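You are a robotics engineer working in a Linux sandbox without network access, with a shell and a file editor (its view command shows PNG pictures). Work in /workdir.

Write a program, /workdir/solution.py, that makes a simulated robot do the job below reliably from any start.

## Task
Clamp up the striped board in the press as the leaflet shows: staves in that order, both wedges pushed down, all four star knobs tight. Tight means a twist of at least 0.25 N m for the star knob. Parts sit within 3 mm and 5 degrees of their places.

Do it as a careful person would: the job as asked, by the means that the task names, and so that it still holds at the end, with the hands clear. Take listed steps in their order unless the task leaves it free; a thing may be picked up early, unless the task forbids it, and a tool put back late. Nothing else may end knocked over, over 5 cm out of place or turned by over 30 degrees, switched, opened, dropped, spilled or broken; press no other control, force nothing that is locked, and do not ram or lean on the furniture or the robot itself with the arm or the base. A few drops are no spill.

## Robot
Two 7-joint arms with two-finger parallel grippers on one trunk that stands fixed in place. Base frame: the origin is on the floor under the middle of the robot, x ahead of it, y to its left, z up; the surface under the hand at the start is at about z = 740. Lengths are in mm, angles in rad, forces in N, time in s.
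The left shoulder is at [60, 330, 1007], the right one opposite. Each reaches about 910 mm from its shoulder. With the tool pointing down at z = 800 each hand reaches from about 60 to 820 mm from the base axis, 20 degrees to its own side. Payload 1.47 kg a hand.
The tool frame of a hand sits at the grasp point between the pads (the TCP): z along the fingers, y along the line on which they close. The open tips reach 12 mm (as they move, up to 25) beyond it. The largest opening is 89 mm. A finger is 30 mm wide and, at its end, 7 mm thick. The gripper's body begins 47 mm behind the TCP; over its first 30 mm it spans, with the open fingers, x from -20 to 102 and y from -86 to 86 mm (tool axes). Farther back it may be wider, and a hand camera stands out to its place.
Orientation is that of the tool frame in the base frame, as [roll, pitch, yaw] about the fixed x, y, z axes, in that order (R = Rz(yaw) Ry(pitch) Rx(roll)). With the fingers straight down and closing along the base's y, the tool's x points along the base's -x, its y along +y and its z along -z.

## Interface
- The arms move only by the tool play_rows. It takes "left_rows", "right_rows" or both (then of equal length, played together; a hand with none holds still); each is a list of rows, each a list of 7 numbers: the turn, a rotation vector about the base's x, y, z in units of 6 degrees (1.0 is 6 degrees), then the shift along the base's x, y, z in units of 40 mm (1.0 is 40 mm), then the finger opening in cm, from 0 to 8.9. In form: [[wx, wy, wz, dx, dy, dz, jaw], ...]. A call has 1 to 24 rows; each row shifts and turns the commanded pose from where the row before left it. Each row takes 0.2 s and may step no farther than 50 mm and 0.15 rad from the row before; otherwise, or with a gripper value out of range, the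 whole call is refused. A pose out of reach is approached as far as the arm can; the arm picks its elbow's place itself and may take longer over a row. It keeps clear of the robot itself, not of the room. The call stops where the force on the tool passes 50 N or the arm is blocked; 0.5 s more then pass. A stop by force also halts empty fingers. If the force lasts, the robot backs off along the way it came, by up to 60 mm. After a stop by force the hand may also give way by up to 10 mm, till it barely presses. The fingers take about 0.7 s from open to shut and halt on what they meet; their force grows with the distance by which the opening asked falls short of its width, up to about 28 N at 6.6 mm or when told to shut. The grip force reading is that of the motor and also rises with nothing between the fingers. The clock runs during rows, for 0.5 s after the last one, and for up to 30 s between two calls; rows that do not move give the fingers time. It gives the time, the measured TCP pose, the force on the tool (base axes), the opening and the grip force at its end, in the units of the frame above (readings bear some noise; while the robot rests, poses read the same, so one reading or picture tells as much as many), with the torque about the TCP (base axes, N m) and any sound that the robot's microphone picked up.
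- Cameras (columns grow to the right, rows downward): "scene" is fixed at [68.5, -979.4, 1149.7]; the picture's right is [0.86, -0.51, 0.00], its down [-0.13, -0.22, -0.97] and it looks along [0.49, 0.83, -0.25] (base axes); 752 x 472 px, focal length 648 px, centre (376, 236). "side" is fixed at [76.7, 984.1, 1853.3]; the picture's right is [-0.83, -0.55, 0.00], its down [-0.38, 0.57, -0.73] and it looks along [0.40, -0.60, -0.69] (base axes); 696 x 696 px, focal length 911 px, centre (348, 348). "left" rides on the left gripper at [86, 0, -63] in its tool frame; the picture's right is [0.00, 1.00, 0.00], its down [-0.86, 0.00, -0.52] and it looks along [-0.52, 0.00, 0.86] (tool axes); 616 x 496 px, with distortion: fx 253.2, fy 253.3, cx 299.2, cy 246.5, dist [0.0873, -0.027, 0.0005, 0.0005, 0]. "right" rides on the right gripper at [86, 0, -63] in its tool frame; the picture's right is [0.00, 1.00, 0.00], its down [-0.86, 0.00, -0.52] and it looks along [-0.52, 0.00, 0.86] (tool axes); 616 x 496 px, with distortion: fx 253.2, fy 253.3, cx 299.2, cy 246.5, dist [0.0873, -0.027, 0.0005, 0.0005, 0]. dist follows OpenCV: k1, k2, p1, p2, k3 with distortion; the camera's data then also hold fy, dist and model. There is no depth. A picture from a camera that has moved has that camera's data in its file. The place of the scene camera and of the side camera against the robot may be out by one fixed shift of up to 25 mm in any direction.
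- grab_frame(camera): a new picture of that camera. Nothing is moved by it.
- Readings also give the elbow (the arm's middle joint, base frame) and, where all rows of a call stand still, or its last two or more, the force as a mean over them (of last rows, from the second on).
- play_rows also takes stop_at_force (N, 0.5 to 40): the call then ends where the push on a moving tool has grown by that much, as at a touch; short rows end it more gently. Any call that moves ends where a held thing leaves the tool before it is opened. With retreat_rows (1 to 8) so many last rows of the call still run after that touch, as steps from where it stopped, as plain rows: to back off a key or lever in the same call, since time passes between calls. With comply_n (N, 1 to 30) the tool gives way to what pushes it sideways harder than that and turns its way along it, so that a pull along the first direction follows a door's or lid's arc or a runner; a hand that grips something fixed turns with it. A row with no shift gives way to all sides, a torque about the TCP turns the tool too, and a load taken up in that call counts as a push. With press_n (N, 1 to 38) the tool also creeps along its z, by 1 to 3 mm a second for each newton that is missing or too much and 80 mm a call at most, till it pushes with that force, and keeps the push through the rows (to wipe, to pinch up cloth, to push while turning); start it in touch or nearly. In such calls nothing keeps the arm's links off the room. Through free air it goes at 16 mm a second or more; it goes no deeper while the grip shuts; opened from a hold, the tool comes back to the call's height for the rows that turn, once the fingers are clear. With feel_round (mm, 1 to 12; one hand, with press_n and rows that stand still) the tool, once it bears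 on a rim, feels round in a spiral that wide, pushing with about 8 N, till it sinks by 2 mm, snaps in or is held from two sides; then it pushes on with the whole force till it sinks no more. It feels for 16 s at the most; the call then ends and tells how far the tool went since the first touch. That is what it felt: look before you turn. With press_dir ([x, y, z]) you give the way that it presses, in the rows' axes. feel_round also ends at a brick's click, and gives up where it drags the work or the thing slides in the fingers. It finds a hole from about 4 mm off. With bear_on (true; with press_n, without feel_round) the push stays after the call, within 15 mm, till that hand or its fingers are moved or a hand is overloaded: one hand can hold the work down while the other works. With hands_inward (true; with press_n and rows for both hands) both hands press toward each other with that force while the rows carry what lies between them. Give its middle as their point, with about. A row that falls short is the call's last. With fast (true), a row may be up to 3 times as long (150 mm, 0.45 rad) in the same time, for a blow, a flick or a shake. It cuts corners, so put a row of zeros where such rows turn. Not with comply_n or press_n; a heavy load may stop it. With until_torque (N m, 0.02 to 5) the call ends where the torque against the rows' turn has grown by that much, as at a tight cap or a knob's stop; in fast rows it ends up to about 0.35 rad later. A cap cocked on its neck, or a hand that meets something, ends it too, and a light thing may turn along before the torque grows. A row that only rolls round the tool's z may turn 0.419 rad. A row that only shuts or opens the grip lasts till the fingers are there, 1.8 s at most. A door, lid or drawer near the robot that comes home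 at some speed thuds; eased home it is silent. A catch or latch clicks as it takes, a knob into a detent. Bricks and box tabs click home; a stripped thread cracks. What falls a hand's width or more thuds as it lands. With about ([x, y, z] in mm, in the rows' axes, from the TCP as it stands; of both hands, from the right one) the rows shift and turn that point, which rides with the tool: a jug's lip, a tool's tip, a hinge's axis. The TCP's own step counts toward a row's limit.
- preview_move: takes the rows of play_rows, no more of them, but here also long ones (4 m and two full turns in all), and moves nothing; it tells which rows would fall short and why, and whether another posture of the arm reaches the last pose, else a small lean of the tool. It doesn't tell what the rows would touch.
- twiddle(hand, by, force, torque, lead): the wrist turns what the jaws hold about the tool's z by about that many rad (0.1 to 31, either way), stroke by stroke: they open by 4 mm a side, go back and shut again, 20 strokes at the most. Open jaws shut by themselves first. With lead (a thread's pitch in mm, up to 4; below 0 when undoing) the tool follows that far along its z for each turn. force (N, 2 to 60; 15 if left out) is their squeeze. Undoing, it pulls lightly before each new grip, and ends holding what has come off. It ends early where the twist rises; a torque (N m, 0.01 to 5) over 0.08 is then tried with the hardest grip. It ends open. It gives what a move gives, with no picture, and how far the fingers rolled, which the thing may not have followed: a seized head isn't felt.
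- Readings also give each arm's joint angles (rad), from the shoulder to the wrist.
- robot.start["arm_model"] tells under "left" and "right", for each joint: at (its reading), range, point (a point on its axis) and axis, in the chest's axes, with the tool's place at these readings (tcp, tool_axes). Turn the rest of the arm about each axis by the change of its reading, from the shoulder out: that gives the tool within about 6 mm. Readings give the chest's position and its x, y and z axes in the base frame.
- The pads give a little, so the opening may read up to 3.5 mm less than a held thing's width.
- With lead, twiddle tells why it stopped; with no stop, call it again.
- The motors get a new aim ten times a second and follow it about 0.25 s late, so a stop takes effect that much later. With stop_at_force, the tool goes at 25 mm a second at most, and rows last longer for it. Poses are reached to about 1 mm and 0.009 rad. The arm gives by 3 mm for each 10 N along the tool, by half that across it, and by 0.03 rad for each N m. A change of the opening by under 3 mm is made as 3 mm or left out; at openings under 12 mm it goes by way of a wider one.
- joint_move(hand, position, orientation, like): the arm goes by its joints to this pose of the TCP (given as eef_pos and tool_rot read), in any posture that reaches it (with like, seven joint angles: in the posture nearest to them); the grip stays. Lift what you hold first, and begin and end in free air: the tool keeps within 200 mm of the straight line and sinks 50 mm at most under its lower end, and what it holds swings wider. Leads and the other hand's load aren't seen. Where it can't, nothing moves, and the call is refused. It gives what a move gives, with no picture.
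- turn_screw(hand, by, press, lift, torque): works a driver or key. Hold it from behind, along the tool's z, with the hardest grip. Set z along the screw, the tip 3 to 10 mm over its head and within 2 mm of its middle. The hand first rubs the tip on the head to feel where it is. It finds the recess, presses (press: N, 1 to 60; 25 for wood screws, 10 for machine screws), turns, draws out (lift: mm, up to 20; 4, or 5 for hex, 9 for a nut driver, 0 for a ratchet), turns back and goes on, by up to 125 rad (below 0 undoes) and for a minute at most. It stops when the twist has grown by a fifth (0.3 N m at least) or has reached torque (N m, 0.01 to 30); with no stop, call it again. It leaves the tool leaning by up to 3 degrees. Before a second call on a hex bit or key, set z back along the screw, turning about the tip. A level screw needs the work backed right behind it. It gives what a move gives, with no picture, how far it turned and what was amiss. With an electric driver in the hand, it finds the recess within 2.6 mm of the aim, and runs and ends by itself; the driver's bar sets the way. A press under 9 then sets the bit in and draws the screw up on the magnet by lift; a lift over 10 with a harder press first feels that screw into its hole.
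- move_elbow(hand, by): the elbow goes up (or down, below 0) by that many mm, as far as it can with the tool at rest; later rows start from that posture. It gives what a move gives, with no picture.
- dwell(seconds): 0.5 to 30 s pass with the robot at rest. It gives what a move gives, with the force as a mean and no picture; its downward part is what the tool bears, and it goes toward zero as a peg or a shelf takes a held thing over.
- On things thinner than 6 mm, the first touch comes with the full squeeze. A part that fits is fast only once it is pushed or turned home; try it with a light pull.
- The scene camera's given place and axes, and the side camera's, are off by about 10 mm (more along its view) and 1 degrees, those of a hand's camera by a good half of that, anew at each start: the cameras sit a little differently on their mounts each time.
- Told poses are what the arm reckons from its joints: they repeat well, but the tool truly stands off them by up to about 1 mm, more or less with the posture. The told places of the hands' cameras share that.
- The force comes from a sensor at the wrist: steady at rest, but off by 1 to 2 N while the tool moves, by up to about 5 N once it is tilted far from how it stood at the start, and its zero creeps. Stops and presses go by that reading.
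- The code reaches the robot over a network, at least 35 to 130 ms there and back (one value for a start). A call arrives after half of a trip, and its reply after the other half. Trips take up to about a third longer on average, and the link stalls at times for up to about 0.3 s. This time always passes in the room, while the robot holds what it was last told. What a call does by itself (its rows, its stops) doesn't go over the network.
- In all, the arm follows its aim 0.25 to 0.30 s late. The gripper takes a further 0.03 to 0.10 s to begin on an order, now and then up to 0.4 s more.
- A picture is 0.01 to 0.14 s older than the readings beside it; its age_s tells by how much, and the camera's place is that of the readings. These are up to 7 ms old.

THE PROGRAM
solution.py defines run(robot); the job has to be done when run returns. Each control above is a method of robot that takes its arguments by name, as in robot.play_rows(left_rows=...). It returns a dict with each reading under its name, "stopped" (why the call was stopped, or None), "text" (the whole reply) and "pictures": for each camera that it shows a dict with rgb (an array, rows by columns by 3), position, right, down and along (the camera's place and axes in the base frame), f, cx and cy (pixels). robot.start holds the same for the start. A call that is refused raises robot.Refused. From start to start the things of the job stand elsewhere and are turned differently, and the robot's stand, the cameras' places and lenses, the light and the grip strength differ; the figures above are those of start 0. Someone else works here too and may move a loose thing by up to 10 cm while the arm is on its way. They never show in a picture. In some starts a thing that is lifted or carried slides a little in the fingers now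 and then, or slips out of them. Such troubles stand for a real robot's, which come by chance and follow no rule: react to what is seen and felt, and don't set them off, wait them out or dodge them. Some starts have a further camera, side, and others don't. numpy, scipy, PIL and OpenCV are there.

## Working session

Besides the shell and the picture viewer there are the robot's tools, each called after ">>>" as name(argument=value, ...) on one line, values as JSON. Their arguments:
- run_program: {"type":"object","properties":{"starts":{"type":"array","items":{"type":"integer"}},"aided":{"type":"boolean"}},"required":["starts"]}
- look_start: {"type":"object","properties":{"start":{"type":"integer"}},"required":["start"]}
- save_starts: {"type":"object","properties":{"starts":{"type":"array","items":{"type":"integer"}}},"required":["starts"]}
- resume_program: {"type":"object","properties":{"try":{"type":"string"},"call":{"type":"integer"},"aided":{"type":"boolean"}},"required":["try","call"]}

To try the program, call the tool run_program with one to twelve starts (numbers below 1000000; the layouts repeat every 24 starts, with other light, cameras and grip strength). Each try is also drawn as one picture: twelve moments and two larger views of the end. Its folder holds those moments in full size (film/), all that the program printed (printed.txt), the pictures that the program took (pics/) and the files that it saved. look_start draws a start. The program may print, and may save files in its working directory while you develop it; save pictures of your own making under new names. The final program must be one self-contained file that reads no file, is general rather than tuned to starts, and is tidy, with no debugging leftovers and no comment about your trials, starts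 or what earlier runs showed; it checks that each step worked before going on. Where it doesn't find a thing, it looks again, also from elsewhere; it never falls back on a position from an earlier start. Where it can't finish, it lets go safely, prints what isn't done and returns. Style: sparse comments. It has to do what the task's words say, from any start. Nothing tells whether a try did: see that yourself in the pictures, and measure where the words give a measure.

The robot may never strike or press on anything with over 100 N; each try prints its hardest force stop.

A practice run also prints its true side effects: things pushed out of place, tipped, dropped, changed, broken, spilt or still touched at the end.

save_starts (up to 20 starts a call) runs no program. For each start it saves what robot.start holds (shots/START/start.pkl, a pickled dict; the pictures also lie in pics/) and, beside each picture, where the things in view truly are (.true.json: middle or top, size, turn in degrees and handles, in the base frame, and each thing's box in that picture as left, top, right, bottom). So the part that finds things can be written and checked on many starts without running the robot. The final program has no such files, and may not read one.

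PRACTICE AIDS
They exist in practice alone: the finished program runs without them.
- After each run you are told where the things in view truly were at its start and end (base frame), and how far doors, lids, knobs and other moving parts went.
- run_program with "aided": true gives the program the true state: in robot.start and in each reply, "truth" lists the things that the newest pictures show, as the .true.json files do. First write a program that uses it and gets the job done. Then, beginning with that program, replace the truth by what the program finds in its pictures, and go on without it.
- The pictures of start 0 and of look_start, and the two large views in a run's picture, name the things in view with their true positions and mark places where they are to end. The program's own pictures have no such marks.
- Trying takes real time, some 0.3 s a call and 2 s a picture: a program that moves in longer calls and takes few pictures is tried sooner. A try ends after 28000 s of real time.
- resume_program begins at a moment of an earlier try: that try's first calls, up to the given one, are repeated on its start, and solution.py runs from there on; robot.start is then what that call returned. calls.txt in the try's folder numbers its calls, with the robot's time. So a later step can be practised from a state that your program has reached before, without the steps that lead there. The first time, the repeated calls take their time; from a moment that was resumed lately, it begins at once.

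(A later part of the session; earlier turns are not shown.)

```bash
cd /workdir; ls; wc -l src/*.py dev/*.py; cat dev/main_dev.py
```

```text
dev
lg.sh
mont.py
pics
runs
shots
sm.sh
solution.py
src
start0
t1.py
t_tri.py
tmp
tools_a.py
tools_b.py
   280 src/a_geo.py
   457 src/b_vis.py
   155 src/c_arm.py
   232 src/d_plan.py
   693 src/e_job.py
    53 dev/arm0.py
    27 dev/e1.py
    73 dev/e2.py
   103 dev/e3.py
   323 dev/e4.py
     4 dev/e5.py
   190 dev/e6.py
     5 dev/ed.py
   143 dev/geo0.py
    57 dev/harness.py
    15 dev/load.py
    74 dev/m_col.py
    18 dev/m_fing.py
    42 dev/m_parts.py
    40 dev/m_parts2.py
    37 dev/m_press.py
    20 dev/main_dev.py
    22 dev/off.py
    27 dev/plans.py
     7 dev/t_58.py
    16 dev/t_bed.py
    23 dev/t_cal.py
    17 dev/t_cal2.py
    25 dev/t_cal3.py
    17 dev/t_cal4.py
    11 dev/t_det.py
    41 dev/t_fing.py
     9 dev/t_j.py
    21 dev/t_k.py
    14 dev/t_kc.py
    12 dev/t_knob.py
    11 dev/t_leaf.py
    19 dev/t_loc.py
    45 dev/t_plan.py
    20 dev/t_right.py
    16 dev/t_tone.py
    11 dev/t_w.py
  3425 total
import sys; sys.path[:0]=['/workdir/src','/workdir/dev']
from harness import *
import e_job as M
RESUME=None; LAST=99; SKIP=(); DROP=0; SEED=0; H.J=False
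def run(robot):
    job=H.job=M.Job(start(robot,M)); k0=restore(job,RESUME) if RESUME else 0
    rng=np.random.default_rng(int(abs(robot.start['left_eef_pos'][0]*10+robot.start['right_eef_pos'][1]*100))+SEED)
    for k,(name,step) in enumerate(job.steps()):
        drop,where=rng.random(),min(rng.random()*1.3,1)
        if k<k0 or k>LAST or any(s in name for s in SKIP): continue
        if k: save(job,k)
        H.limit=H.n+450; H.drop=where if (drop<DROP if not callable(DROP) else DROP(k,name)) else None
        for attempt in range(7):
            note('STEP',k,name)
            try: step(); break
            except (M.Trouble,robot.Refused) as e:
                note('TROUBLE',str(e)); print(k,str(e)[:50],end='; ')
            except Exception: note('EXC',traceback.format_exc()); print('failed in',k,name); return
        else: return
    note('DONE'); print('done')
```

```bash
cd /workdir; cat src/a_geo.py
```

```text
"""Clamps up the striped board in the press: staves, wedges, bars, star knobs.

Lengths are in mm, angles in rad. A pose is a 4 x 4 matrix in the base frame unless its name says otherwise.
"""
from functools import partial
from itertools import product

import cv2
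import numpy as np
from numpy import pi, radians as rad
from numpy.linalg import inv, norm
from scipy.spatial import ConvexHull
from scipy.spatial.transform import Rotation

TABLE = 740.0
ORDER = ("walnut", "ash", "padauk", "walnut", "padauk", "ash", "walnut")  # from the fence, as on the leaflet

# Places in the press frame: origin on the table under the middle of the fence's face, x towards the fence.
BED = 18.0
SLOTS = (-42.0, 42.0)
BAR_X, BAR_Y = -83.0, (-95.0, 95.0)
STUD_X, STUD_TOP = (15.0, -181.0), 77.0
THREAD_TOP, THREAD_SEAT, PITCH = 80.3, 72.7, 1.25  # heights of a knob's middle

SNUG, TIGHT = 0.22, 0.45  # N m
AROUND = [(0, 0)] + [(r * np.cos(a), r * np.sin(a)) for r in (1.2, 2.2) for a in rad((0, 180, 60, 240, 120, 300))]


# ---------------------------------------------------------------- geometry

def rotv(w):
    return Rotation.from_rotvec(w).as_matrix()


def logv(R):
    return Rotation.from_matrix(R).as_rotvec()


def frame(R=np.eye(3), p=(0, 0, 0)):
    T = np.eye(4)
    T[:3, :3], T[:3, 3] = R, p
    return T


def flat(x, y, z, yaw=0.0):
    c, s = np.cos(yaw), np.sin(yaw)
    return np.array([[c, -s, 0, x], [s, c, 0, y], [0, 0, 1, z], [0, 0, 0, 1.0]])


def turned(*w):
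    return frame(rotv(w))


def nudge(v):
    """A small move: three shifts in mm, three turns in hundredths of a radian."""
    return frame(rotv(np.asarray(v[3:6]) / 100), v[:3])


def raised(T, height):
    return flat(0, 0, height) @ T


def swung(T, pivot, angle):
    """The pose, turned about an upright axis through the pivot."""
    return flat(*pivot, angle) @ flat(*-pivot) @ T


def levelled(T):
    """The pose, turned so that the axis nearest to upright is upright."""
    axis = np.argmax(abs(T[2, :3]))
    return frame(Rotation.align_vectors([0, 0, 1], T[:3, axis] * np.sign(T[2, axis]))[0].as_matrix() @ T[:3, :3], T[:3, 3])


def mean_on_table(poses):
    mean = np.mean(poses, 0)
    return flat(*mean[:2, 3], TABLE, heading(mean[:3, 0]))


def difference(A, B):
    """How far apart two poses are: (mm, rad)."""
    return norm(A[:3, 3] - B[:3, 3]), norm(logv(A[:3, :3] @ B[:3, :3].T))


def apply(T, X):
    return np.asarray(X) @ T[:3, :3].T + T[:3, 3]


def wrap(angle, period=2 * pi):
    return (angle + period / 2) % period - period / 2


def heading(v):
    return np.arctan2(v[..., 1], v[..., 0])


def ramp(x, zero, one):
    return np.clip((x - zero) / (one - zero), 0, 1)


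def circle(x, y, z, r, n=16):
    a = np.arange(n) * 2 * pi / n
    return np.c_[x + r * np.cos(a), y + r * np.sin(a), np.full(n, z)]


class Shape:
    """Edges to fit to pictures, convex solids that hide what is behind them, and boxes for clearance."""

    def __init__(self):
        self.ends, self.normals, self.weights = np.zeros((0, 2, 3)), np.zeros((0, 2, 3)), np.zeros(0)
        self.solids, self.corners = [], []
        self.box_poses, self.box_halves = np.zeros((0, 4, 4)), np.zeros((0, 3))

    def edges(self, a, b, n0, n1, weight):
        if weight:
            self.ends = np.r_[self.ends, np.stack([a, b], 1)]
            self.normals = np.r_[self.normals, np.stack(np.broadcast_arrays(n0, n1, a)[:2], 1)]
            self.weights = np.r_[self.weights, np.full(len(a), weight)]

    def prism(self, low, high, weights=(0.3, 1, 1), solid=True):
        """Corners run anticlockwise; the weights are those of the foot, side and top edges."""
        low, high = np.array(low, float), np.array(high, float)
        low2, high2 = np.roll(low, -1, 0), np.roll(high, -1, 0)
        sides = np.cross(low2 - low, high - low)
        sides /= norm(sides, axis=1)[:, None]
        up = np.array([0, 0, 1.0])
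        self.edges(low, low2, sides, -up, weights[0])
        self.edges(low, high, sides, np.roll(sides, 1, 0), weights[1])
        self.edges(high, high2, sides, up, weights[2])
        if solid:
            self.solids.append((np.r_[sides, [-up, up]], np.r_[(sides * low).sum(1), -low[0, 2], high[0, 2]]))
            self.corners.append(np.r_[low, high])
        return self

    def room(self, x0, x1, y0, y1, z0, z1, pose=np.eye(4)):
        low, high = np.array([x0, y0, z0], float), np.array([x1, y1, z1], float)
        self.box_poses = np.r_[self.box_poses, [pose @ frame(p=(low + high) / 2)]]
        self.box_halves = np.r_[self.box_halves, [abs(high - low) / 2]]
        return self

    def box(self, x0, x1, y0, y1, z0, z1, **options):
        y0, y1 = sorted((y0, y1))
        base = [(x0, y0), (x1, y0), (x1, y1), (x0, y1)]
        self.prism([(*p, z0) for p in base], [(*p, z1) for p in base], **options)
        return self.room(x0, x1, y0, y1, z0, z1)

    def rod(self, x, y, r, z0, z1, **options):
        self.prism(circle(x, y, z0, r), circle(x, y, z1, r), **options)
        return self.room(x - r, x + r, y - r, y + r, z0, z1)

    def mark(self, points, facing=(0, 0, 1), weight=1):
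        points = np.array(points, float)
        self.edges(points, np.roll(points, -1, 0), np.array(facing, float), np.zeros(3), weight)
        return self


def press_shape():
    s = Shape().box(-208, 30, -135, 135, 0, BED).box(0, 30, -135, 135, BED, 36)
    for side, slot, stud_y in zip((-1, 1), SLOTS, BAR_Y):
        s.box(-142, 0, side * 112, side * 135, BED, 30)
        s.box(-204, -172, slot - 13, slot + 13, BED, 38)
        for cheek in (-1, 1):
            s.box(-204, -163.6, slot + cheek * 13, slot + cheek * 20, BED, 38)
        for x, foot in zip(STUD_X, (36, 25)):
            s.rod(x, stud_y, 4, foot, STUD_TOP - 1, weights=(0, 1, 0))
        s.room(STUD_X[1] - 7, STUD_X[1] + 7, stud_y - 7, stud_y + 7, BED, 25)
        s.mark(circle(-190.3, slot, 38, 3.8)).mark(circle(15, slot, 36, 3.8)).mark(circle(-196, side * 123, BED, 4.5))
    return s


def stick_shape(length, width, holes=()):
    s = Shape().box(-length / 2, length / 2, -width / 2, width / 2, -11, 11)
    for x in holes:
        for face in (-1, 1):
            s.mark(circle(x, 0, 11 * face, 5), (0, 0, face))
    return s


def wedge_shape():
    """Its upright face looks along x."""
    foot = [(-6, -12, -25), (16, -12, -25), (16, 12, -25), (-6, 12, -25)]
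    top = [(-16, -12, 25), (16, -12, 25), (16, 12, 25), (-16, 12, 25)]
    return Shape().prism(foot, top, weights=(1, 1, 1)).room(-16, 16, -12, 12, -25, 25)


def knob_shape():
    lobes = 17 + 2.2 * np.cos(np.arange(48) * pi / 4)
    s = Shape().prism(circle(0, 0, -1, lobes, 48), circle(0, 0, 11, lobes, 48), weights=(1, 0, 1), solid=False)
    s.prism(circle(0, 0, -1, 15), circle(0, 0, 11, 15), weights=(0, 0, 0))
    s.mark(circle(0, 0, 11, 6.2), weight=3).mark(circle(0, 0, 11, 3.5), weight=1)
    for k in range(3):
        s.room(-19, 19, -11, 11, -11, 11, flat(0, 0, 0, k * pi / 3))
    return s


def leaflet_shape():
    """Origin under the middle of the lower edge, x away from the robot."""
    foot = [(0, -210, 0), (190, -210, 0), (190, 210, 0), (0, 210, 0)]
    ridge = [(190, -210, 265), (191, -210, 265), (191, 210, 265), (190, 210, 265)]
    s = Shape().prism(foot, ridge, weights=(0, 0, 0))
    s.mark([foot[0], foot[3], ridge[3], ridge[0]], (-0.81, 0, 0.58))
    return s.room(0, 326, -210, 210, -60, 0, turned(0, -np.arctan2(265, 190), 0))


def finger_reach(gap):
    return np.interp(gap, (0, 20, 30, 40, 60, 75, 89), (24.5, 25, 24.9, 24, 21.1, 17.3, 12.2))


def hand_shape(gap):
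    """In the tool frame; the corners outline what the hand hides from its camera."""
    s, tip, inner = Shape(), finger_reach(gap), gap / 2
    for side in (-1, 1):
        s.box(-15, 15, side * inner, side * (inner + 7), tip - 42, tip, weights=(0, 0, 0))
        s.box(-11, 11, side * (inner + 7), side * (inner + 13.5), tip - 44, tip - 11, weights=(0, 0, 0))
        link = [(0, 42), (16, 42), (34, 64), (52, 68), (52, 85), (4, 85)]
        s.corners.append(np.array([(x, side * (inner + y), tip - z) for x in (-17, 17) for y, z in link]))
        s.room(-19, 19, side * inner, side * (inner + 24), tip - 58, tip - 42)
        s.room(-19, 19, side * inner, side * (64 + gap / 4), -77, tip - 58)
    s.box(-20, 20, -45, 45, -75, -47, weights=(0, 0, 0))
    return s.room(20, 103, -28, 28, -100, -47).room(-45, 45, -64, 64, -250, -77)


def open_pads_shape():
    """The outline of the wide open pads as the hand's camera sees it."""
    s = Shape()
    for side in (-1, 1):
        a = np.array([(14.8, 52.5, -4), (-14.8, 44.7, -24), (-11, 44.7, 10), (14.8, 46, 10)]) * (1, side, 1)
        b = np.array([(14.8, 52.5, 7), (-14.8, 44.7, 6), (11, 44.7, 10), (14.8, 51, 10)]) * (1, side, 1)
        s.edges(a, b, np.array([0.7, 0, -0.7]), np.zeros(3), 1)
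    return s


class Kind:
    def __init__(self, name, shape, half, twins=(np.eye(4),)):
        self.name, self.shape, self.half, self.long = name, shape, np.array(half, float), half[0] > 50
        self.twins = twins  # turns that map it onto itself
        self.corners = np.concatenate(shape.corners + [shape.ends.reshape(-1, 3)])
        self.rests = [self.on_table(np.eye(3)), self.on_table(rotv((0, pi / 2, 0)))]  # upright, and a quarter turn from it

    def on_table(self, R):
        return frame(R, (0, 0, TABLE - (self.corners @ R[2]).min()))

    def turns_needed(self, pose):
        """How many quarter turns in the fingers get it upright; a stick goes from its side by way of its end."""
        up = pose[2, :3]
        return (1, 2, 0)[np.argmax(abs(up))] if self.long else int(up[2] < 0.88) + int(up[2] < -0.5)

    def apart(self, A, B):
        """How far apart two of its poses are: (mm, rad)."""
        traces = np.einsum("ij,tkj,ik->t", B[:3, :3], np.array(self.twins)[:, :3, :3], A[:3, :3])
        return norm(A[:3, 3] - B[:3, 3]), np.arccos(np.clip((traces.max() - 1) / 2, -1, 1))


class Thing:
    def __init__(self, kind, pose):
        self.kind, self.pose, self.loose = kind, pose, kind not in (PRESS, LEAFLET)

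    @property
    def at(self):
        return self.pose[:3, 3]

    @property
    def toppled(self):
        return self.kind.turns_needed(self.pose)


def stick(name, length, width, holes=()):
    twins = [np.eye(4)] + [turned(*w) for w in pi * np.eye(3)]
    return Kind(name, stick_shape(length, width, holes), (length / 2, width / 2, 11), twins=twins)


STAVES = {name: stick(name, 220, width) for name, width in (("walnut", 18), ("ash", 30), ("padauk", 16))}
BAR = stick("bar", 230, 30, holes=(-98, 98))
WEDGE = Kind("wedge", wedge_shape(), (16, 12, 25))
KNOB = Kind("knob", knob_shape().prism(circle(0, 0, -11, 8), circle(0, 0, -1, 8), weights=(0, 0, 0)), (19, 19, 11),
            twins=[flat(0, 0, 0, a) for a in rad(np.arange(0, 360, 10))])
HOLDER = Kind("holder", Shape().box(-112.5, 112.5, -60, 60, -10, 10), (112.5, 60, 10))
PRESS = Kind("press", press_shape(), (0, 0, 0))
LEAFLET = Kind("leaflet", leaflet_shape(), (0, 0, 0))
PADS = open_pads_shape()
STOCK = {**{kind: ORDER.count(name) for name, kind in STAVES.items()}, BAR: 2, WEDGE: 2, KNOB: 4}
```

```bash
cd /workdir; cat src/b_vis.py
```

```text
from a_geo import *
# ---------------------------------------------------------------- pictures

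CAMERA = flat(86, 0, -63, pi / 2) @ turned(-rad(31.05), 0, 0)  # in the tool frame
CELL = 2.5
GRID_X, GRID_Y = np.meshgrid(np.arange(200, 1120, CELL), np.arange(-720, 860, CELL), indexing="ij")


class Eye:
    """What is known of one hand camera: how it sits on its mount, and the table's hue in its pictures."""

    def __init__(self):
        self.mount, self.doubt, self.grey = CAMERA, 14, None


class View:
    def __init__(self, picture, eye, tool, gap):
        self.eye, self.tool, self.gap = eye, tool, gap
        self.image = cv2.GaussianBlur(picture["rgb"].astype(np.float32), (0, 0), 0.7)
        self.focal = np.array([picture["f"], picture.get("fy", picture["f"])])
        self.centre = np.array([picture["cx"], picture["cy"]])
        self.lens = np.array(picture.get("dist", np.zeros(5)))
        self.refresh()

    def refresh(self):
        self.pose = self.tool @ self.eye.mount
        self.maps, self.layers = {}, None
        fingers = self.outline(hand_shape(self.gap).corners, inv(self.eye.mount))
        size = 2 * self.eye.doubt + 1
        self.free = 1 - cv2.dilate(fingers, np.ones((size, size), np.uint8))

    def pixels(self, X):
        """Points in the camera's frame to pixels."""
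        z = np.maximum(X[..., 2], 1e-3)
        x, y = X[..., 0] / z, X[..., 1] / z
        r = np.minimum(x * x + y * y, 3.0)
        k1, k2, p1, p2, k3 = self.lens
        gain = 1 + r * (k1 + r * (k2 + r * k3))
        bent = np.stack([x * gain + 2 * p1 * x * y + p2 * (r + 2 * x * x),
                         y * gain + p1 * (r + 2 * y * y) + 2 * p2 * x * y], -1)
        return np.clip(bent * self.focal + self.centre, -5000, 5000)

    def outline(self, bodies, to_camera):
        mask = np.zeros(self.image.shape[:2], np.uint8)
        for corners in bodies:
            X = apply(to_camera, corners)
            if X[:, 2].min() > 5:
                cv2.fillConvexPoly(mask, cv2.convexHull(np.round(self.pixels(X) * 16).astype(np.int32)), 1, shift=4)
        return mask

    def lookalikes(self, kind, things):
        """The pixels taken up by known things that could pass for one of the kind."""
        bodies = [apply(thing.pose, thing.kind.corners) for thing in things if thing.kind is kind]
        for thing in things if kind.name in ("ash", "walnut") else ():
            if thing.kind in (PRESS, HOLDER):
                bodies += [apply(thing.pose, corners) for corners in thing.kind.shape.corners[thing.kind is PRESS:]]
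        return cv2.dilate(self.outline(bodies, inv(self.pose)), np.ones((3, 3), np.uint8))

    def from_above(self, layer, z):
        """A layer of the picture on the grid, as if all that it shows lay at the height z."""
        if z not in self.maps:
            X = apply(inv(self.pose), np.stack([GRID_X, GRID_Y, np.full(GRID_X.shape, z)], -1))
            uv = self.pixels(X).astype(np.float32)
            uv[np.hypot(X[..., 0], X[..., 1]) > 1.65 * X[..., 2]] = -99
            self.maps[z] = cv2.convertMaps(uv, None, cv2.CV_16SC2)
        return cv2.remap(layer, *self.maps[z], cv2.INTER_LINEAR)

    def colour(self, name):
        """How well each pixel matches a colour, judged against the grey of the table."""
        if self.layers is None:
            logs = np.log(np.maximum(self.image, 0) + 6)
            tone = np.dstack([logs[..., 0] - logs[..., 1], logs[..., 2] - logs[..., 1], logs.max(2)])
            seen = self.from_above(self.free * np.float32(1), TABLE) > 0.99
            seen &= (GRID_X > 300) & (GRID_X < 850) & (abs(GRID_Y - 80) < 480)
            tones = self.from_above(tone, TABLE)[seen]
            if self.eye.grey is None:
                self.eye.grey = np.median(tones, 0)
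            like = tones[abs(tones - self.eye.grey)[:, :2].max(1) < 0.04]
            grey = np.median(like, 0) if len(like) > 300 else self.eye.grey
            self.layers = dict(tone=np.moveaxis(tone - grey.astype(np.float32), 2, 0))
        if name not in self.layers:
            self.layers[name] = (COLOURS[name](*self.layers["tone"]) * self.free).astype(np.float32)
        return self.layers[name]


COLOURS = {  # from log red/green, log blue/green and log brightness
    "padauk": lambda r, b, v: ramp(r, 0.3, 0.45),
    "walnut": lambda r, b, v: ramp(r, 0.1, 0.17) * ramp(r, 0.45, 0.33) * ramp(b, -0.5, -0.35) * ramp(v, 0.2, 0.08),
    "ash": lambda r, b, v: np.maximum(ramp(v, 0.1, 0.25) * ramp(r - b, 0, 0.05), ramp(r - b, 0.26, 0.33) * ramp(r + b, 0.03, -0.02))
    * ramp(r, 0.24, 0.18) * ramp(b, -0.45, -0.35),
    "bar": lambda r, b, v: ramp(b - r, 0.2, 0.45),
    "wedge": lambda r, b, v: ramp(b + r, -0.25, -0.45) * ramp(r, 0.45, 0.3),
    "knob": lambda r, b, v: ramp(v, -0.05, -0.35) * ramp(abs(r - b), 0.3, 0.18),
    "pine": lambda r, b, v: ramp(r - b, 0.1, 0.25) * ramp(v, 0.03, 0.2) * ramp(r, 0.35, 0.25) * ramp(b, -0.6, -0.45),
    "paper": lambda r, b, v: ramp(v, 0.08, 0.22) * ramp(abs(r - b), 0.2, 0.1),
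    "table": lambda r, b, v: ramp(np.hypot(r, b), 0.1, 0.06) * ramp(v, 0.25, 0.15) * ramp(v, -0.6, -0.4),
}


def hidden(solids, eye, X):
    out = np.zeros(len(X), bool)
    for normals, offsets in solids:
        speed = (X - eye) @ normals.T
        with np.errstate(divide="ignore", invalid="ignore"):
            t = (offsets - 0.3 - normals @ eye) / speed
        out |= np.where(speed < 0, t, 0).max(1).clip(0) < np.where(speed > 0, t, 1).min(1)
    return out


def edge_points(shape, view, to_camera, others):
    """Points along the shape's visible edges: (point, pixel, direction in the picture, weight)."""
    eye = inv(to_camera)[:3, 3]
    a, along = shape.ends[:, 0], shape.ends[:, 1] - shape.ends[:, 0]
    ray = eye - a - along / 2
    distance = norm(ray, axis=1)
    ray /= distance[:, None]
    facing = np.einsum("eij,ej->ei", shape.normals, ray)
    sharp = (shape.normals[:, 0] * shape.normals[:, 1]).sum(1) < 0.7
    shown = np.where(sharp, facing.max(1) > 0.05, facing.prod(1) < 0)
    span = norm(np.cross(along, ray), axis=1) * view.focal[0] / distance / 5
    count = np.where(shown, np.clip(np.round(span), 1, 60), 0).astype(int)
    e = np.repeat(np.arange(len(count)), count)
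    t = (np.arange(len(e)) - np.repeat(np.cumsum(count) - count, count) + 0.5) / count[e]
    X = a[e] + along[e] * t[:, None]
    seen = apply(to_camera, X)
    uv = view.pixels(seen)
    size = np.array(view.free.shape[::-1])
    cell = np.clip(uv, 0, size - 1).astype(int)
    ok = (uv > 4).all(1) & (uv < size - 5).all(1) & ((view.free[cell[:, 1], cell[:, 0]] > 0) | (shape is PADS))
    ok &= (seen[:, 2] > 20) & (np.hypot(seen[:, 0], seen[:, 1]) < 1.65 * seen[:, 2])
    ok[ok] = ~hidden(shape.solids, eye, X[ok])
    for thing in others:
        local = inv(thing.pose) @ view.pose
        ok[ok] = ~hidden(thing.kind.shape.solids, local[:3, 3], apply(local, seen[ok]))
    e, X, uv = e[ok], X[ok], uv[ok]
    tangent = view.pixels(apply(to_camera, X + 0.1 * along[e] / norm(along[e], axis=1)[:, None])) - uv
    tangent /= norm(tangent, axis=1)[:, None] + 1e-9
    return X, uv, tangent, np.minimum(span[e] / count[e], 1) * shape.weights[e]


def nearest_edges(view, uv, tangent, reach):
    """Looks across each edge point for the picture's edge: (direction, offset, strength from 0 to 1)."""
    across = np.c_[-tangent[:, 1], tangent[:, 0]]
    steps = np.arange(-reach - 1.5, reach + 1.6, 0.5)
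    profile = 0
    for side in (-1.5, 0, 1.5):
        line = ((uv + side * tangent)[:, None] + steps[:, None] * across[:, None]).astype(np.float32)
        profile = profile + cv2.remap(view.image, line, None, cv2.INTER_CUBIC, borderMode=cv2.BORDER_REPLICATE) / 3
    slope, steps = norm(profile[:, 2:] - profile[:, :-2], axis=2), steps[2:-2]
    before, here, after = slope[:, :-2], slope[:, 1:-1], slope[:, 2:]
    merit = ((here >= before) & (here > after)) * np.minimum(here, 25) * np.exp(-0.5 * (steps / (0.6 * reach)) ** 2)
    best = np.arange(len(uv)), merit.argmax(1)
    found = merit[best] > 0
    bend = np.minimum(before[best] - 2 * here[best] + after[best], -1e-6)
    offset = steps[best[1]] + found * 0.25 * (before[best] - after[best]) / bend
    return across, offset, found * ramp(here[best], 3, 12)


def fit_edges(shapes, views, to_cameras, sigma, reaches, others=(), seeds=None):
    """Finds the parameters x, about 0 within sigma, for which to_cameras(x) lays each shape on its view's edges.

    Returns x, the share of the visible edges that the pictures bear out, and how much edge is visible.
    """
    sigma = np.array(sigma, float)
    x, axes = np.zeros(len(sigma)), np.eye(len(sigma))[sigma > 0]
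    stiffness = 1 / sigma[sigma > 0] ** 2
    for reach in reaches:
        matches = []
        for i, (shape, view, C) in enumerate(zip(shapes, views, seeds or to_cameras(x))):
            X, uv, tangent, weight = edge_points(shape, view, C, others)
            if len(X):
                across, offset, strength = nearest_edges(view, uv, tangent, reach)
                matches.append((i, X, across, uv + across * offset[:, None], weight, strength))
        if not matches:
            return x, 0.0, 0.0

        def misses(y):
            C = to_cameras(y)
            return np.concatenate([((views[i].pixels(apply(C[i], X)) - goal) * across).sum(1)
                                   for i, X, across, goal, _, _ in matches])

        weight, strength = (np.concatenate([m[k] for m in matches]) for k in (4, 5))
        miss = misses(x)
        slope = np.array([(misses(x + 0.01 * axis) - miss) / 0.01 for axis in axes]).T
        left = np.zeros(len(miss)) if seeds else miss
        for _ in range(6):
            w = weight * strength / (1 + (left / max(0.5, reach / 4)) ** 2) ** 2
            step = -np.linalg.solve((slope.T * w) @ slope + np.diag(stiffness), (slope.T * w) @ miss + stiffness * (axes @ x))
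            left = miss + slope @ step
        x, seeds = x + step @ axes, None
    return x, float((weight * ramp(strength, 0, 0.4) * ramp(abs(left), 1.5, 0.7)).sum() / weight.sum()), float(weight.sum())


ON_TABLE = (15, 15, 0, 0, 0, 20)


def refit(kind, pose, views, others=(), sigma=ON_TABLE, reaches=(8, 6, 4, 3, 2), axes=np.eye(3)):
    """Returns the fitted pose, its support from 0 to 1, and how much edge is visible. Sigma is along the axes."""
    centre = frame(axes, pose[:3, 3])
    rest, cameras = inv(centre) @ pose, [inv(view.pose) @ centre for view in views]
    x, support, amount = fit_edges([kind.shape] * len(views), views, lambda x: [C @ nudge(x) @ rest for C in cameras],
                                   sigma, reaches, others)
    return centre @ nudge(x) @ rest, support, amount


def colour_map(views, name, z, kind=None, known=()):
    """The colour on the grid as the views agree on it, leaving out what the known things account for."""
    total, weight = 0, 0
    for view in views:
        x, y, height = view.pose[:3, 3] - (0, 0, z)
        near = (height ** 2 / ((GRID_X - x) ** 2 + (GRID_Y - y) ** 2 + height ** 2)) ** 2
        layer = view.colour(name) * (1 - view.lookalikes(kind, known) if kind else 1)
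        total = total + near * view.from_above(layer, z)
        weight = weight + near * view.from_above(view.free * np.float32(1), z)
    return (total / np.maximum(weight, 1e-6)).astype(np.float32)


def ground_cells(points):
    """The grid cells under the convex hull of the points."""
    xy = (points[:, :2] - (GRID_X[0, 0], GRID_Y[0, 0])) / CELL
    return cv2.fillConvexPoly(np.zeros(GRID_X.shape, np.uint8), cv2.convexHull(np.round(xy[:, ::-1]).astype(np.int32)), 1)


def footprint(kind, pose, grow=0):
    size = 2 * int(grow / CELL) + 1
    return cv2.dilate(ground_cells(apply(pose, kind.corners)), cv2.getStructuringElement(cv2.MORPH_ELLIPSE, (size, size))) > 0


def height_map(things):
    heights = np.full(GRID_X.shape, TABLE, np.float32)
    for thing in things:
        for corners in thing.kind.shape.corners:
            corners = apply(thing.pose, corners)
            heights = np.maximum(heights, ground_cells(corners) * np.float32(corners[:, 2].max()))
    return heights


def stencil(patches, yaw):
    """A filter from rectangles (x0, x1, y0, y1, weight), turned about the origin; later ones cover earlier ones.

    With a yaw of None, x is the distance from the origin.
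    """
    n = int(max(np.hypot(max(map(abs, p[:2])), max(map(abs, p[2:4]))) for p in patches) / CELL) + 1
    gx, gy = np.mgrid[-n:n + 1, -n:n + 1] * CELL
    x, y = (np.hypot(gx, gy), 0 * gx) if yaw is None else apply(flat(0, 0, 0, -yaw), np.dstack([gx, gy, gx])).transpose(2, 0, 1)[:2]
    out = np.zeros(x.shape, np.float32)
    for x0, x1, y0, y1, weight in patches:
        out[(x >= x0) & (x <= x1) & (y >= y0) & (y <= y1)] = weight
    return np.maximum(out, 0) / np.maximum(out, 0).sum() - np.minimum(out, 0) / min(np.minimum(out, 0).sum(), -1) * 0.7


def matches(layer, patches, yaws, count, least, apart):
    """The best places (x, y, yaw) for a stencil on a layer of the grid."""
    best, turn = np.full(layer.shape, -1, np.float32), np.zeros(layer.shape)
    for yaw in yaws:
        score = cv2.filter2D(layer, -1, stencil(patches, yaw), borderType=cv2.BORDER_CONSTANT)
        turn[score > best] = yaw or 0
        best = np.maximum(best, score)
    places = []
    while len(places) < count and best.max() > least:
        cell = np.unravel_index(best.argmax(), best.shape)
        x, y, yaw = GRID_X[cell], GRID_Y[cell], turn[cell]
        places.append((x, y, yaw))
        dx, dy = GRID_X - x, GRID_Y - y
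        best[(abs(dx * np.cos(yaw) + dy * np.sin(yaw)) < apart[0]) & (abs(dy * np.cos(yaw) - dx * np.sin(yaw)) < apart[1])] = -1
    return places


PRESS_STENCIL = [(-220, 44, -149, 149, -1), (0, 30, -135, 135, 1), (-142, 0, -135, -112, 1), (-142, 0, 112, 135, 1),
                 (-204, -164, -62, -22, 1), (-204, -164, 22, 62, 1)]


def find_press(views, near=None):
    layer = colour_map(views, "pine", TABLE + 33)
    yaws = rad(np.arange(-40, 41, 5))
    if near is not None:
        layer, yaws = layer * footprint(PRESS, near, 45), [heading(near[:3, 0])]
    fits = [refit(PRESS, flat(x, y, TABLE, yaw), views, sigma=(15, 15, 6, 1, 1, 5), reaches=(10, 8, 6, 4, 3, 2))
            for x, y, yaw in matches(layer, PRESS_STENCIL, yaws, 3 if near is None else 1, 0.1, (20, 20))]
    pose, support, _ = max(fits, key=lambda fit: fit[1], default=(None, 0, 0))
    return pose if support > 0.4 else None


def calibrate(views, seen):
    """Fits a camera's mount and the press together. Seen holds the press's pose as each view shows it."""
    eye, press = views[0].eye, mean_on_table(seen)
    seeds = [inv(view.pose) @ pose for view, pose in zip(views, seen)]

    def to_cameras(x):
        from_tool, slack = inv(eye.mount @ nudge(x[6:])), x[12:].reshape(-1, 3)  # the tool stands a little off its reading
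        return ([from_tool @ inv(view.tool) @ frame(p=off) @ press @ nudge(x) for view, off in zip(views, slack)]
                + [from_tool] * len(views))

    sigma = (30, 30, 0, 0, 0, 10) + (6, 6, 6, 1, 1, 1) + (0.2, 0.2, 0.2) * len(views)
    for shapes in ([PRESS.shape], [PRESS.shape, PADS]):
        shapes = [shape for shape in shapes for _ in views]
        x, support, _ = fit_edges(shapes, views * 2, to_cameras, sigma, (4, 5, 4, 3, 2), seeds=seeds)
        press, seeds = press @ nudge(x), None
        eye.mount, eye.doubt = eye.mount @ nudge(x[6:]), 3
    return press, support


def find_table(views, press):
    """The grid cells of the table top."""
    grey = (colour_map(views, "table", TABLE) > 0.5) | footprint(PRESS, press, 10)
    grey = cv2.morphologyEx(grey.astype(np.uint8), cv2.MORPH_OPEN, np.ones((5, 5), np.uint8))
    labels = cv2.connectedComponents(grey)[1]
    top = labels == np.median(labels[footprint(PRESS, press)])
    mask = np.zeros_like(grey)
    return (cv2.fillConvexPoly(mask, cv2.convexHull(cv2.findNonZero(top.astype(np.uint8))), 1) > 0) & (GRID_X > 245)


def find_leaflet(views, press):
    layer = colour_map(views, "paper", TABLE) * (GRID_X > press[0, 3] + 40)
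    places = matches(layer, [(-20, 40, -240, 240, -1), (0, 40, -210, 210, 1)], rad(np.arange(-30, 31, 2)), 4, 0.1, (15, 30))
    fits = [refit(LEAFLET, flat(x, y, TABLE, yaw), views, sigma=(15, 30, 0, 0, 0, 5), reaches=(14, 10, 8, 6, 4, 3, 2))
            for x, y, yaw in places]
    pose, support, _ = max(fits, key=lambda fit: fit[1], default=(None, 0, 0))
    return pose if support > 0.4 else None


def colour_match(kind, pose, views, others):
    """How much of the thing's outline has its colour, less how much of that colour lies just outside."""
    inside, outside = [np.zeros(0)], [np.zeros(0)]
    for view in views:
        to_camera = inv(view.pose)
        body = view.outline([kind.corners], to_camera @ pose)
        if body.any():
            rim = cv2.dilate(body, np.ones((9, 9), np.uint8)) > cv2.dilate(body, np.ones((3, 3), np.uint8))
            clear = view.free > view.lookalikes(kind, others)
            colour = view.colour("pine" if kind is HOLDER else kind.name)
            inside.append(colour[(body > 0) & clear])
            outside.append(colour[rim & clear])
    inside, outside = np.concatenate(inside), np.concatenate(outside)
    return inside.sum() / max(len(inside), 20) - outside.sum() / max(len(outside), 20)


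def judge(kind, guesses, views, others, **options):
    """Fits each guess and returns the best: (merit from 0 to 1, pose)."""
    best = (0.0, guesses[0])
    for guess in guesses:
        pose, support, amount = refit(kind, guess, views, others, **options)
        if amount > 6 and support > 0.3:
            merit = 0.6 * support + 0.4 * colour_match(kind, pose, views, others)
            best = max(best, (merit, pose), key=lambda pair: pair[0])
    return best


def showing(views, point, count=3):
    """The views that show a point best."""
    def worth(view):
        X = apply(inv(view.pose), point)
        u, v = view.pixels(X).astype(int)
        height, width = view.free.shape
        return X[2] / (X @ X) if X[2] > 0 and 10 < u < width - 10 and 10 < v < height - 10 and view.free[v, u] else 0

    return [view for view in sorted(views, key=worth, reverse=True)[:count] if worth(view)]


def likely_places(kind, views, area, others, z, count):
    """Places (x, y, yaw) where the kind's colour makes its shape, if its top is at the height z."""
    length, width, _ = 2 * kind.half
    name = "pine" if kind is HOLDER else kind.name
    if kind is KNOB:
        rings = [(21, 28, 0, 0, -1), (7.5, 15, 0, 0, 1), (0, 5.5, 0, 0, -10)]
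        return [place for view in views
                for place in matches(colour_map([view], name, z, kind, others) * area, rings, [None], count + 2, 0.35, (20, 20))]
    patches = [(-length / 2 - 10, length / 2 + 10, -width / 2 - 10, width / 2 + 10, -1),
               (-length / 2, length / 2, -width / 2, width / 2, 1)]
    yaws = rad(np.arange(0, 180, 4)) if length > 100 else [0]
    return matches(colour_map(views, name, z, kind, others) * area, patches, yaws, count + 3, 0.12, (length * 0.75, width * 0.75))


def find_parts(kind, views, area, others, count):
    """Up to count upright things of a kind on an area of the table or, knobs, on their holder; the surest first."""
    floors = [(0, area)] + [(20, footprint(HOLDER, thing.pose)) for thing in others if thing.kind is HOLDER and kind is KNOB]
    found = []
    for rise, floor in floors:
        top, tried = TABLE + rise + (36 if kind is WEDGE else 21), []
        for x, y, yaw in likely_places(kind, views, floor, others, top, count):
            if kind is not KNOB or all(np.hypot(x - a, y - b) > 6 for a, b in tried):
                tried.append((x, y))
                yaws = rad(np.arange(0, 360, 30)) if kind is WEDGE else rad(np.arange(0, 60, 20)) if kind is KNOB else [yaw]
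                guesses = [flat(x, y, rise, a) @ kind.rests[0] for a in yaws]
                found.append(judge(kind, guesses, showing(views, (x, y, top)), others))
    things = []
    for merit, pose in sorted(found, key=lambda pair: -pair[0]):
        seen = showing(views, pose[:3, 3])
        if len(things) < count and merit > 0.45 and colour_match(kind, pose, seen, others + things) > 0.1:
            if all((abs(apply(inv(thing.pose), pose[:3, 3]))[:2] > 1.6 * kind.half[:2]).any() for thing in things):
                things.append(Thing(kind, pose))
                note('found', kind.name, merit, pose, colour_match(kind, pose, seen, others + things[:-1]))
    return things


def likely_poses(kind, views, others, near, radius):
    """Poses of any orientation about a point in which the thing's surface has its colour in all views, the best first."""
    rng, hull = np.random.default_rng(0), ConvexHull(kind.corners)
    faces = kind.corners[hull.simplices]
    areas = norm(np.cross(faces[:, 1] - faces[:, 0], faces[:, 2] - faces[:, 0]), axis=1)
    chosen = rng.choice(len(faces), 90, p=areas / areas.sum())
    skin, normals = np.einsum("nk,nkj->nj", rng.dirichlet([0.5] * 3, 90), faces[chosen]), hull.equations[chosen, :3]
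    heights, unknown = height_map(others), 0.35
    under, beside = cv2.erode(heights, np.ones((3, 3), np.uint8)), cv2.dilate(heights, np.ones((9, 9), np.uint8))
    layers = [cv2.GaussianBlur(np.where(view.free > view.lookalikes(kind, others), view.colour(kind.name), unknown), (0, 0), 1.5)
              for view in views]

    def sample(layer, places, border):
        return cv2.remap(layer, places.astype(np.float32), None, cv2.INTER_LINEAR, borderValue=border)

    def over(ground, X):
        return X[..., 2] - sample(ground, (X[..., 1::-1] - (GRID_Y[0, 0], GRID_X[0, 0])) / CELL, TABLE)

    def fitness(X):
        colours = [sample(layer, view.pixels(apply(inv(view.pose), X)), unknown) for view, layer in zip(views, layers)]
        return np.mean(colours, 0) - ramp(over(under, X), -1, -8)

    def score(R, p):
        X, weight = skin @ R.transpose(0, 2, 1) + p[:, None], 0.4 + np.maximum(R[:, 2] @ normals.T, 0)
        floating = np.maximum(*(over(beside, X[:, end * skin[:, 0] * kind.long >= 0]).min(1) for end in (-1, 1)))
        return (fitness(X) * weight).sum(1) / weight.sum(1) - 0.5 * ramp(floating, 4, 40)

    seeds = rng.uniform((near[0] - radius, near[1] - radius, TABLE + 5), (near[0] + radius, near[1] + radius, TABLE + 95), (400, 500, 3))
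    p = seeds.reshape(-1, 3)[np.argsort(-fitness(seeds), axis=None)[:2000]]
    angles = rng.uniform(-pi, pi, (len(p), 3)) * (1, 0.04 if kind.long else 0.5, 1)
    R = Rotation.from_euler("xyz", angles).as_matrix()
    best = score(R, p)
    for size, keep in ((8, 800), (5, 500), (3, 300), (2, 200), (1, 200)):
        for _ in range(14):
            steps = rng.normal(0, size, (2, len(p), 3)) * (rng.random((2, len(p), 3)) < 0.4)
            p2 = p + np.einsum("nij,nj->ni", R, steps[0] * (3 if kind.long else 1, 1, 1))
            R2 = R @ rotv(steps[1] / np.maximum(np.roll(kind.half, 1), np.roll(kind.half, 2)))
            new = score(R2, p2)
            better = new > best
            R[better], p[better], best[better] = R2[better], p2[better], new[better]
        order = np.argsort(-best)[:keep]
        R, p, best = R[order], p[order], best[order]
    poses = []
    for pose in map(frame, R[best > 0.45], p[best > 0.45]):
        if not any(np.less(kind.apart(pose, other), (8, 0.4)).all() for other in poses):
            poses.append(pose)
    return poses


def locate(kind, views, others, near, radius):
    """Finds a thing that may lie any way and on top of others. Returns (merit, pose)."""
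    guesses = likely_poses(kind, views, others, near, radius)[:16]
    if not guesses:
        return 0.0, None
    options = dict(sigma=(6, 6, 6, 20, 20, 20), reaches=(8, 6, 5, 4, 3, 2))
    pose = judge(kind, guesses, views, others, **options)[1]
    turns = [np.eye(4), turned(pi / 2, 0, 0)]
    if not kind.long:
        turns = [turned(*w) for w in Rotation.create_group("O").as_rotvec()]
    merit, pose = judge(kind, [pose @ turn for turn in turns], views, others, **options)
    level = judge(kind, [levelled(pose)], views, others, sigma=(4, 4, 4, 0, 0, 10), reaches=(5, 4, 3, 2))
    return level if level[0] > merit - 0.03 and difference(level[1], pose)[1] < 0.25 else (merit, pose)
```

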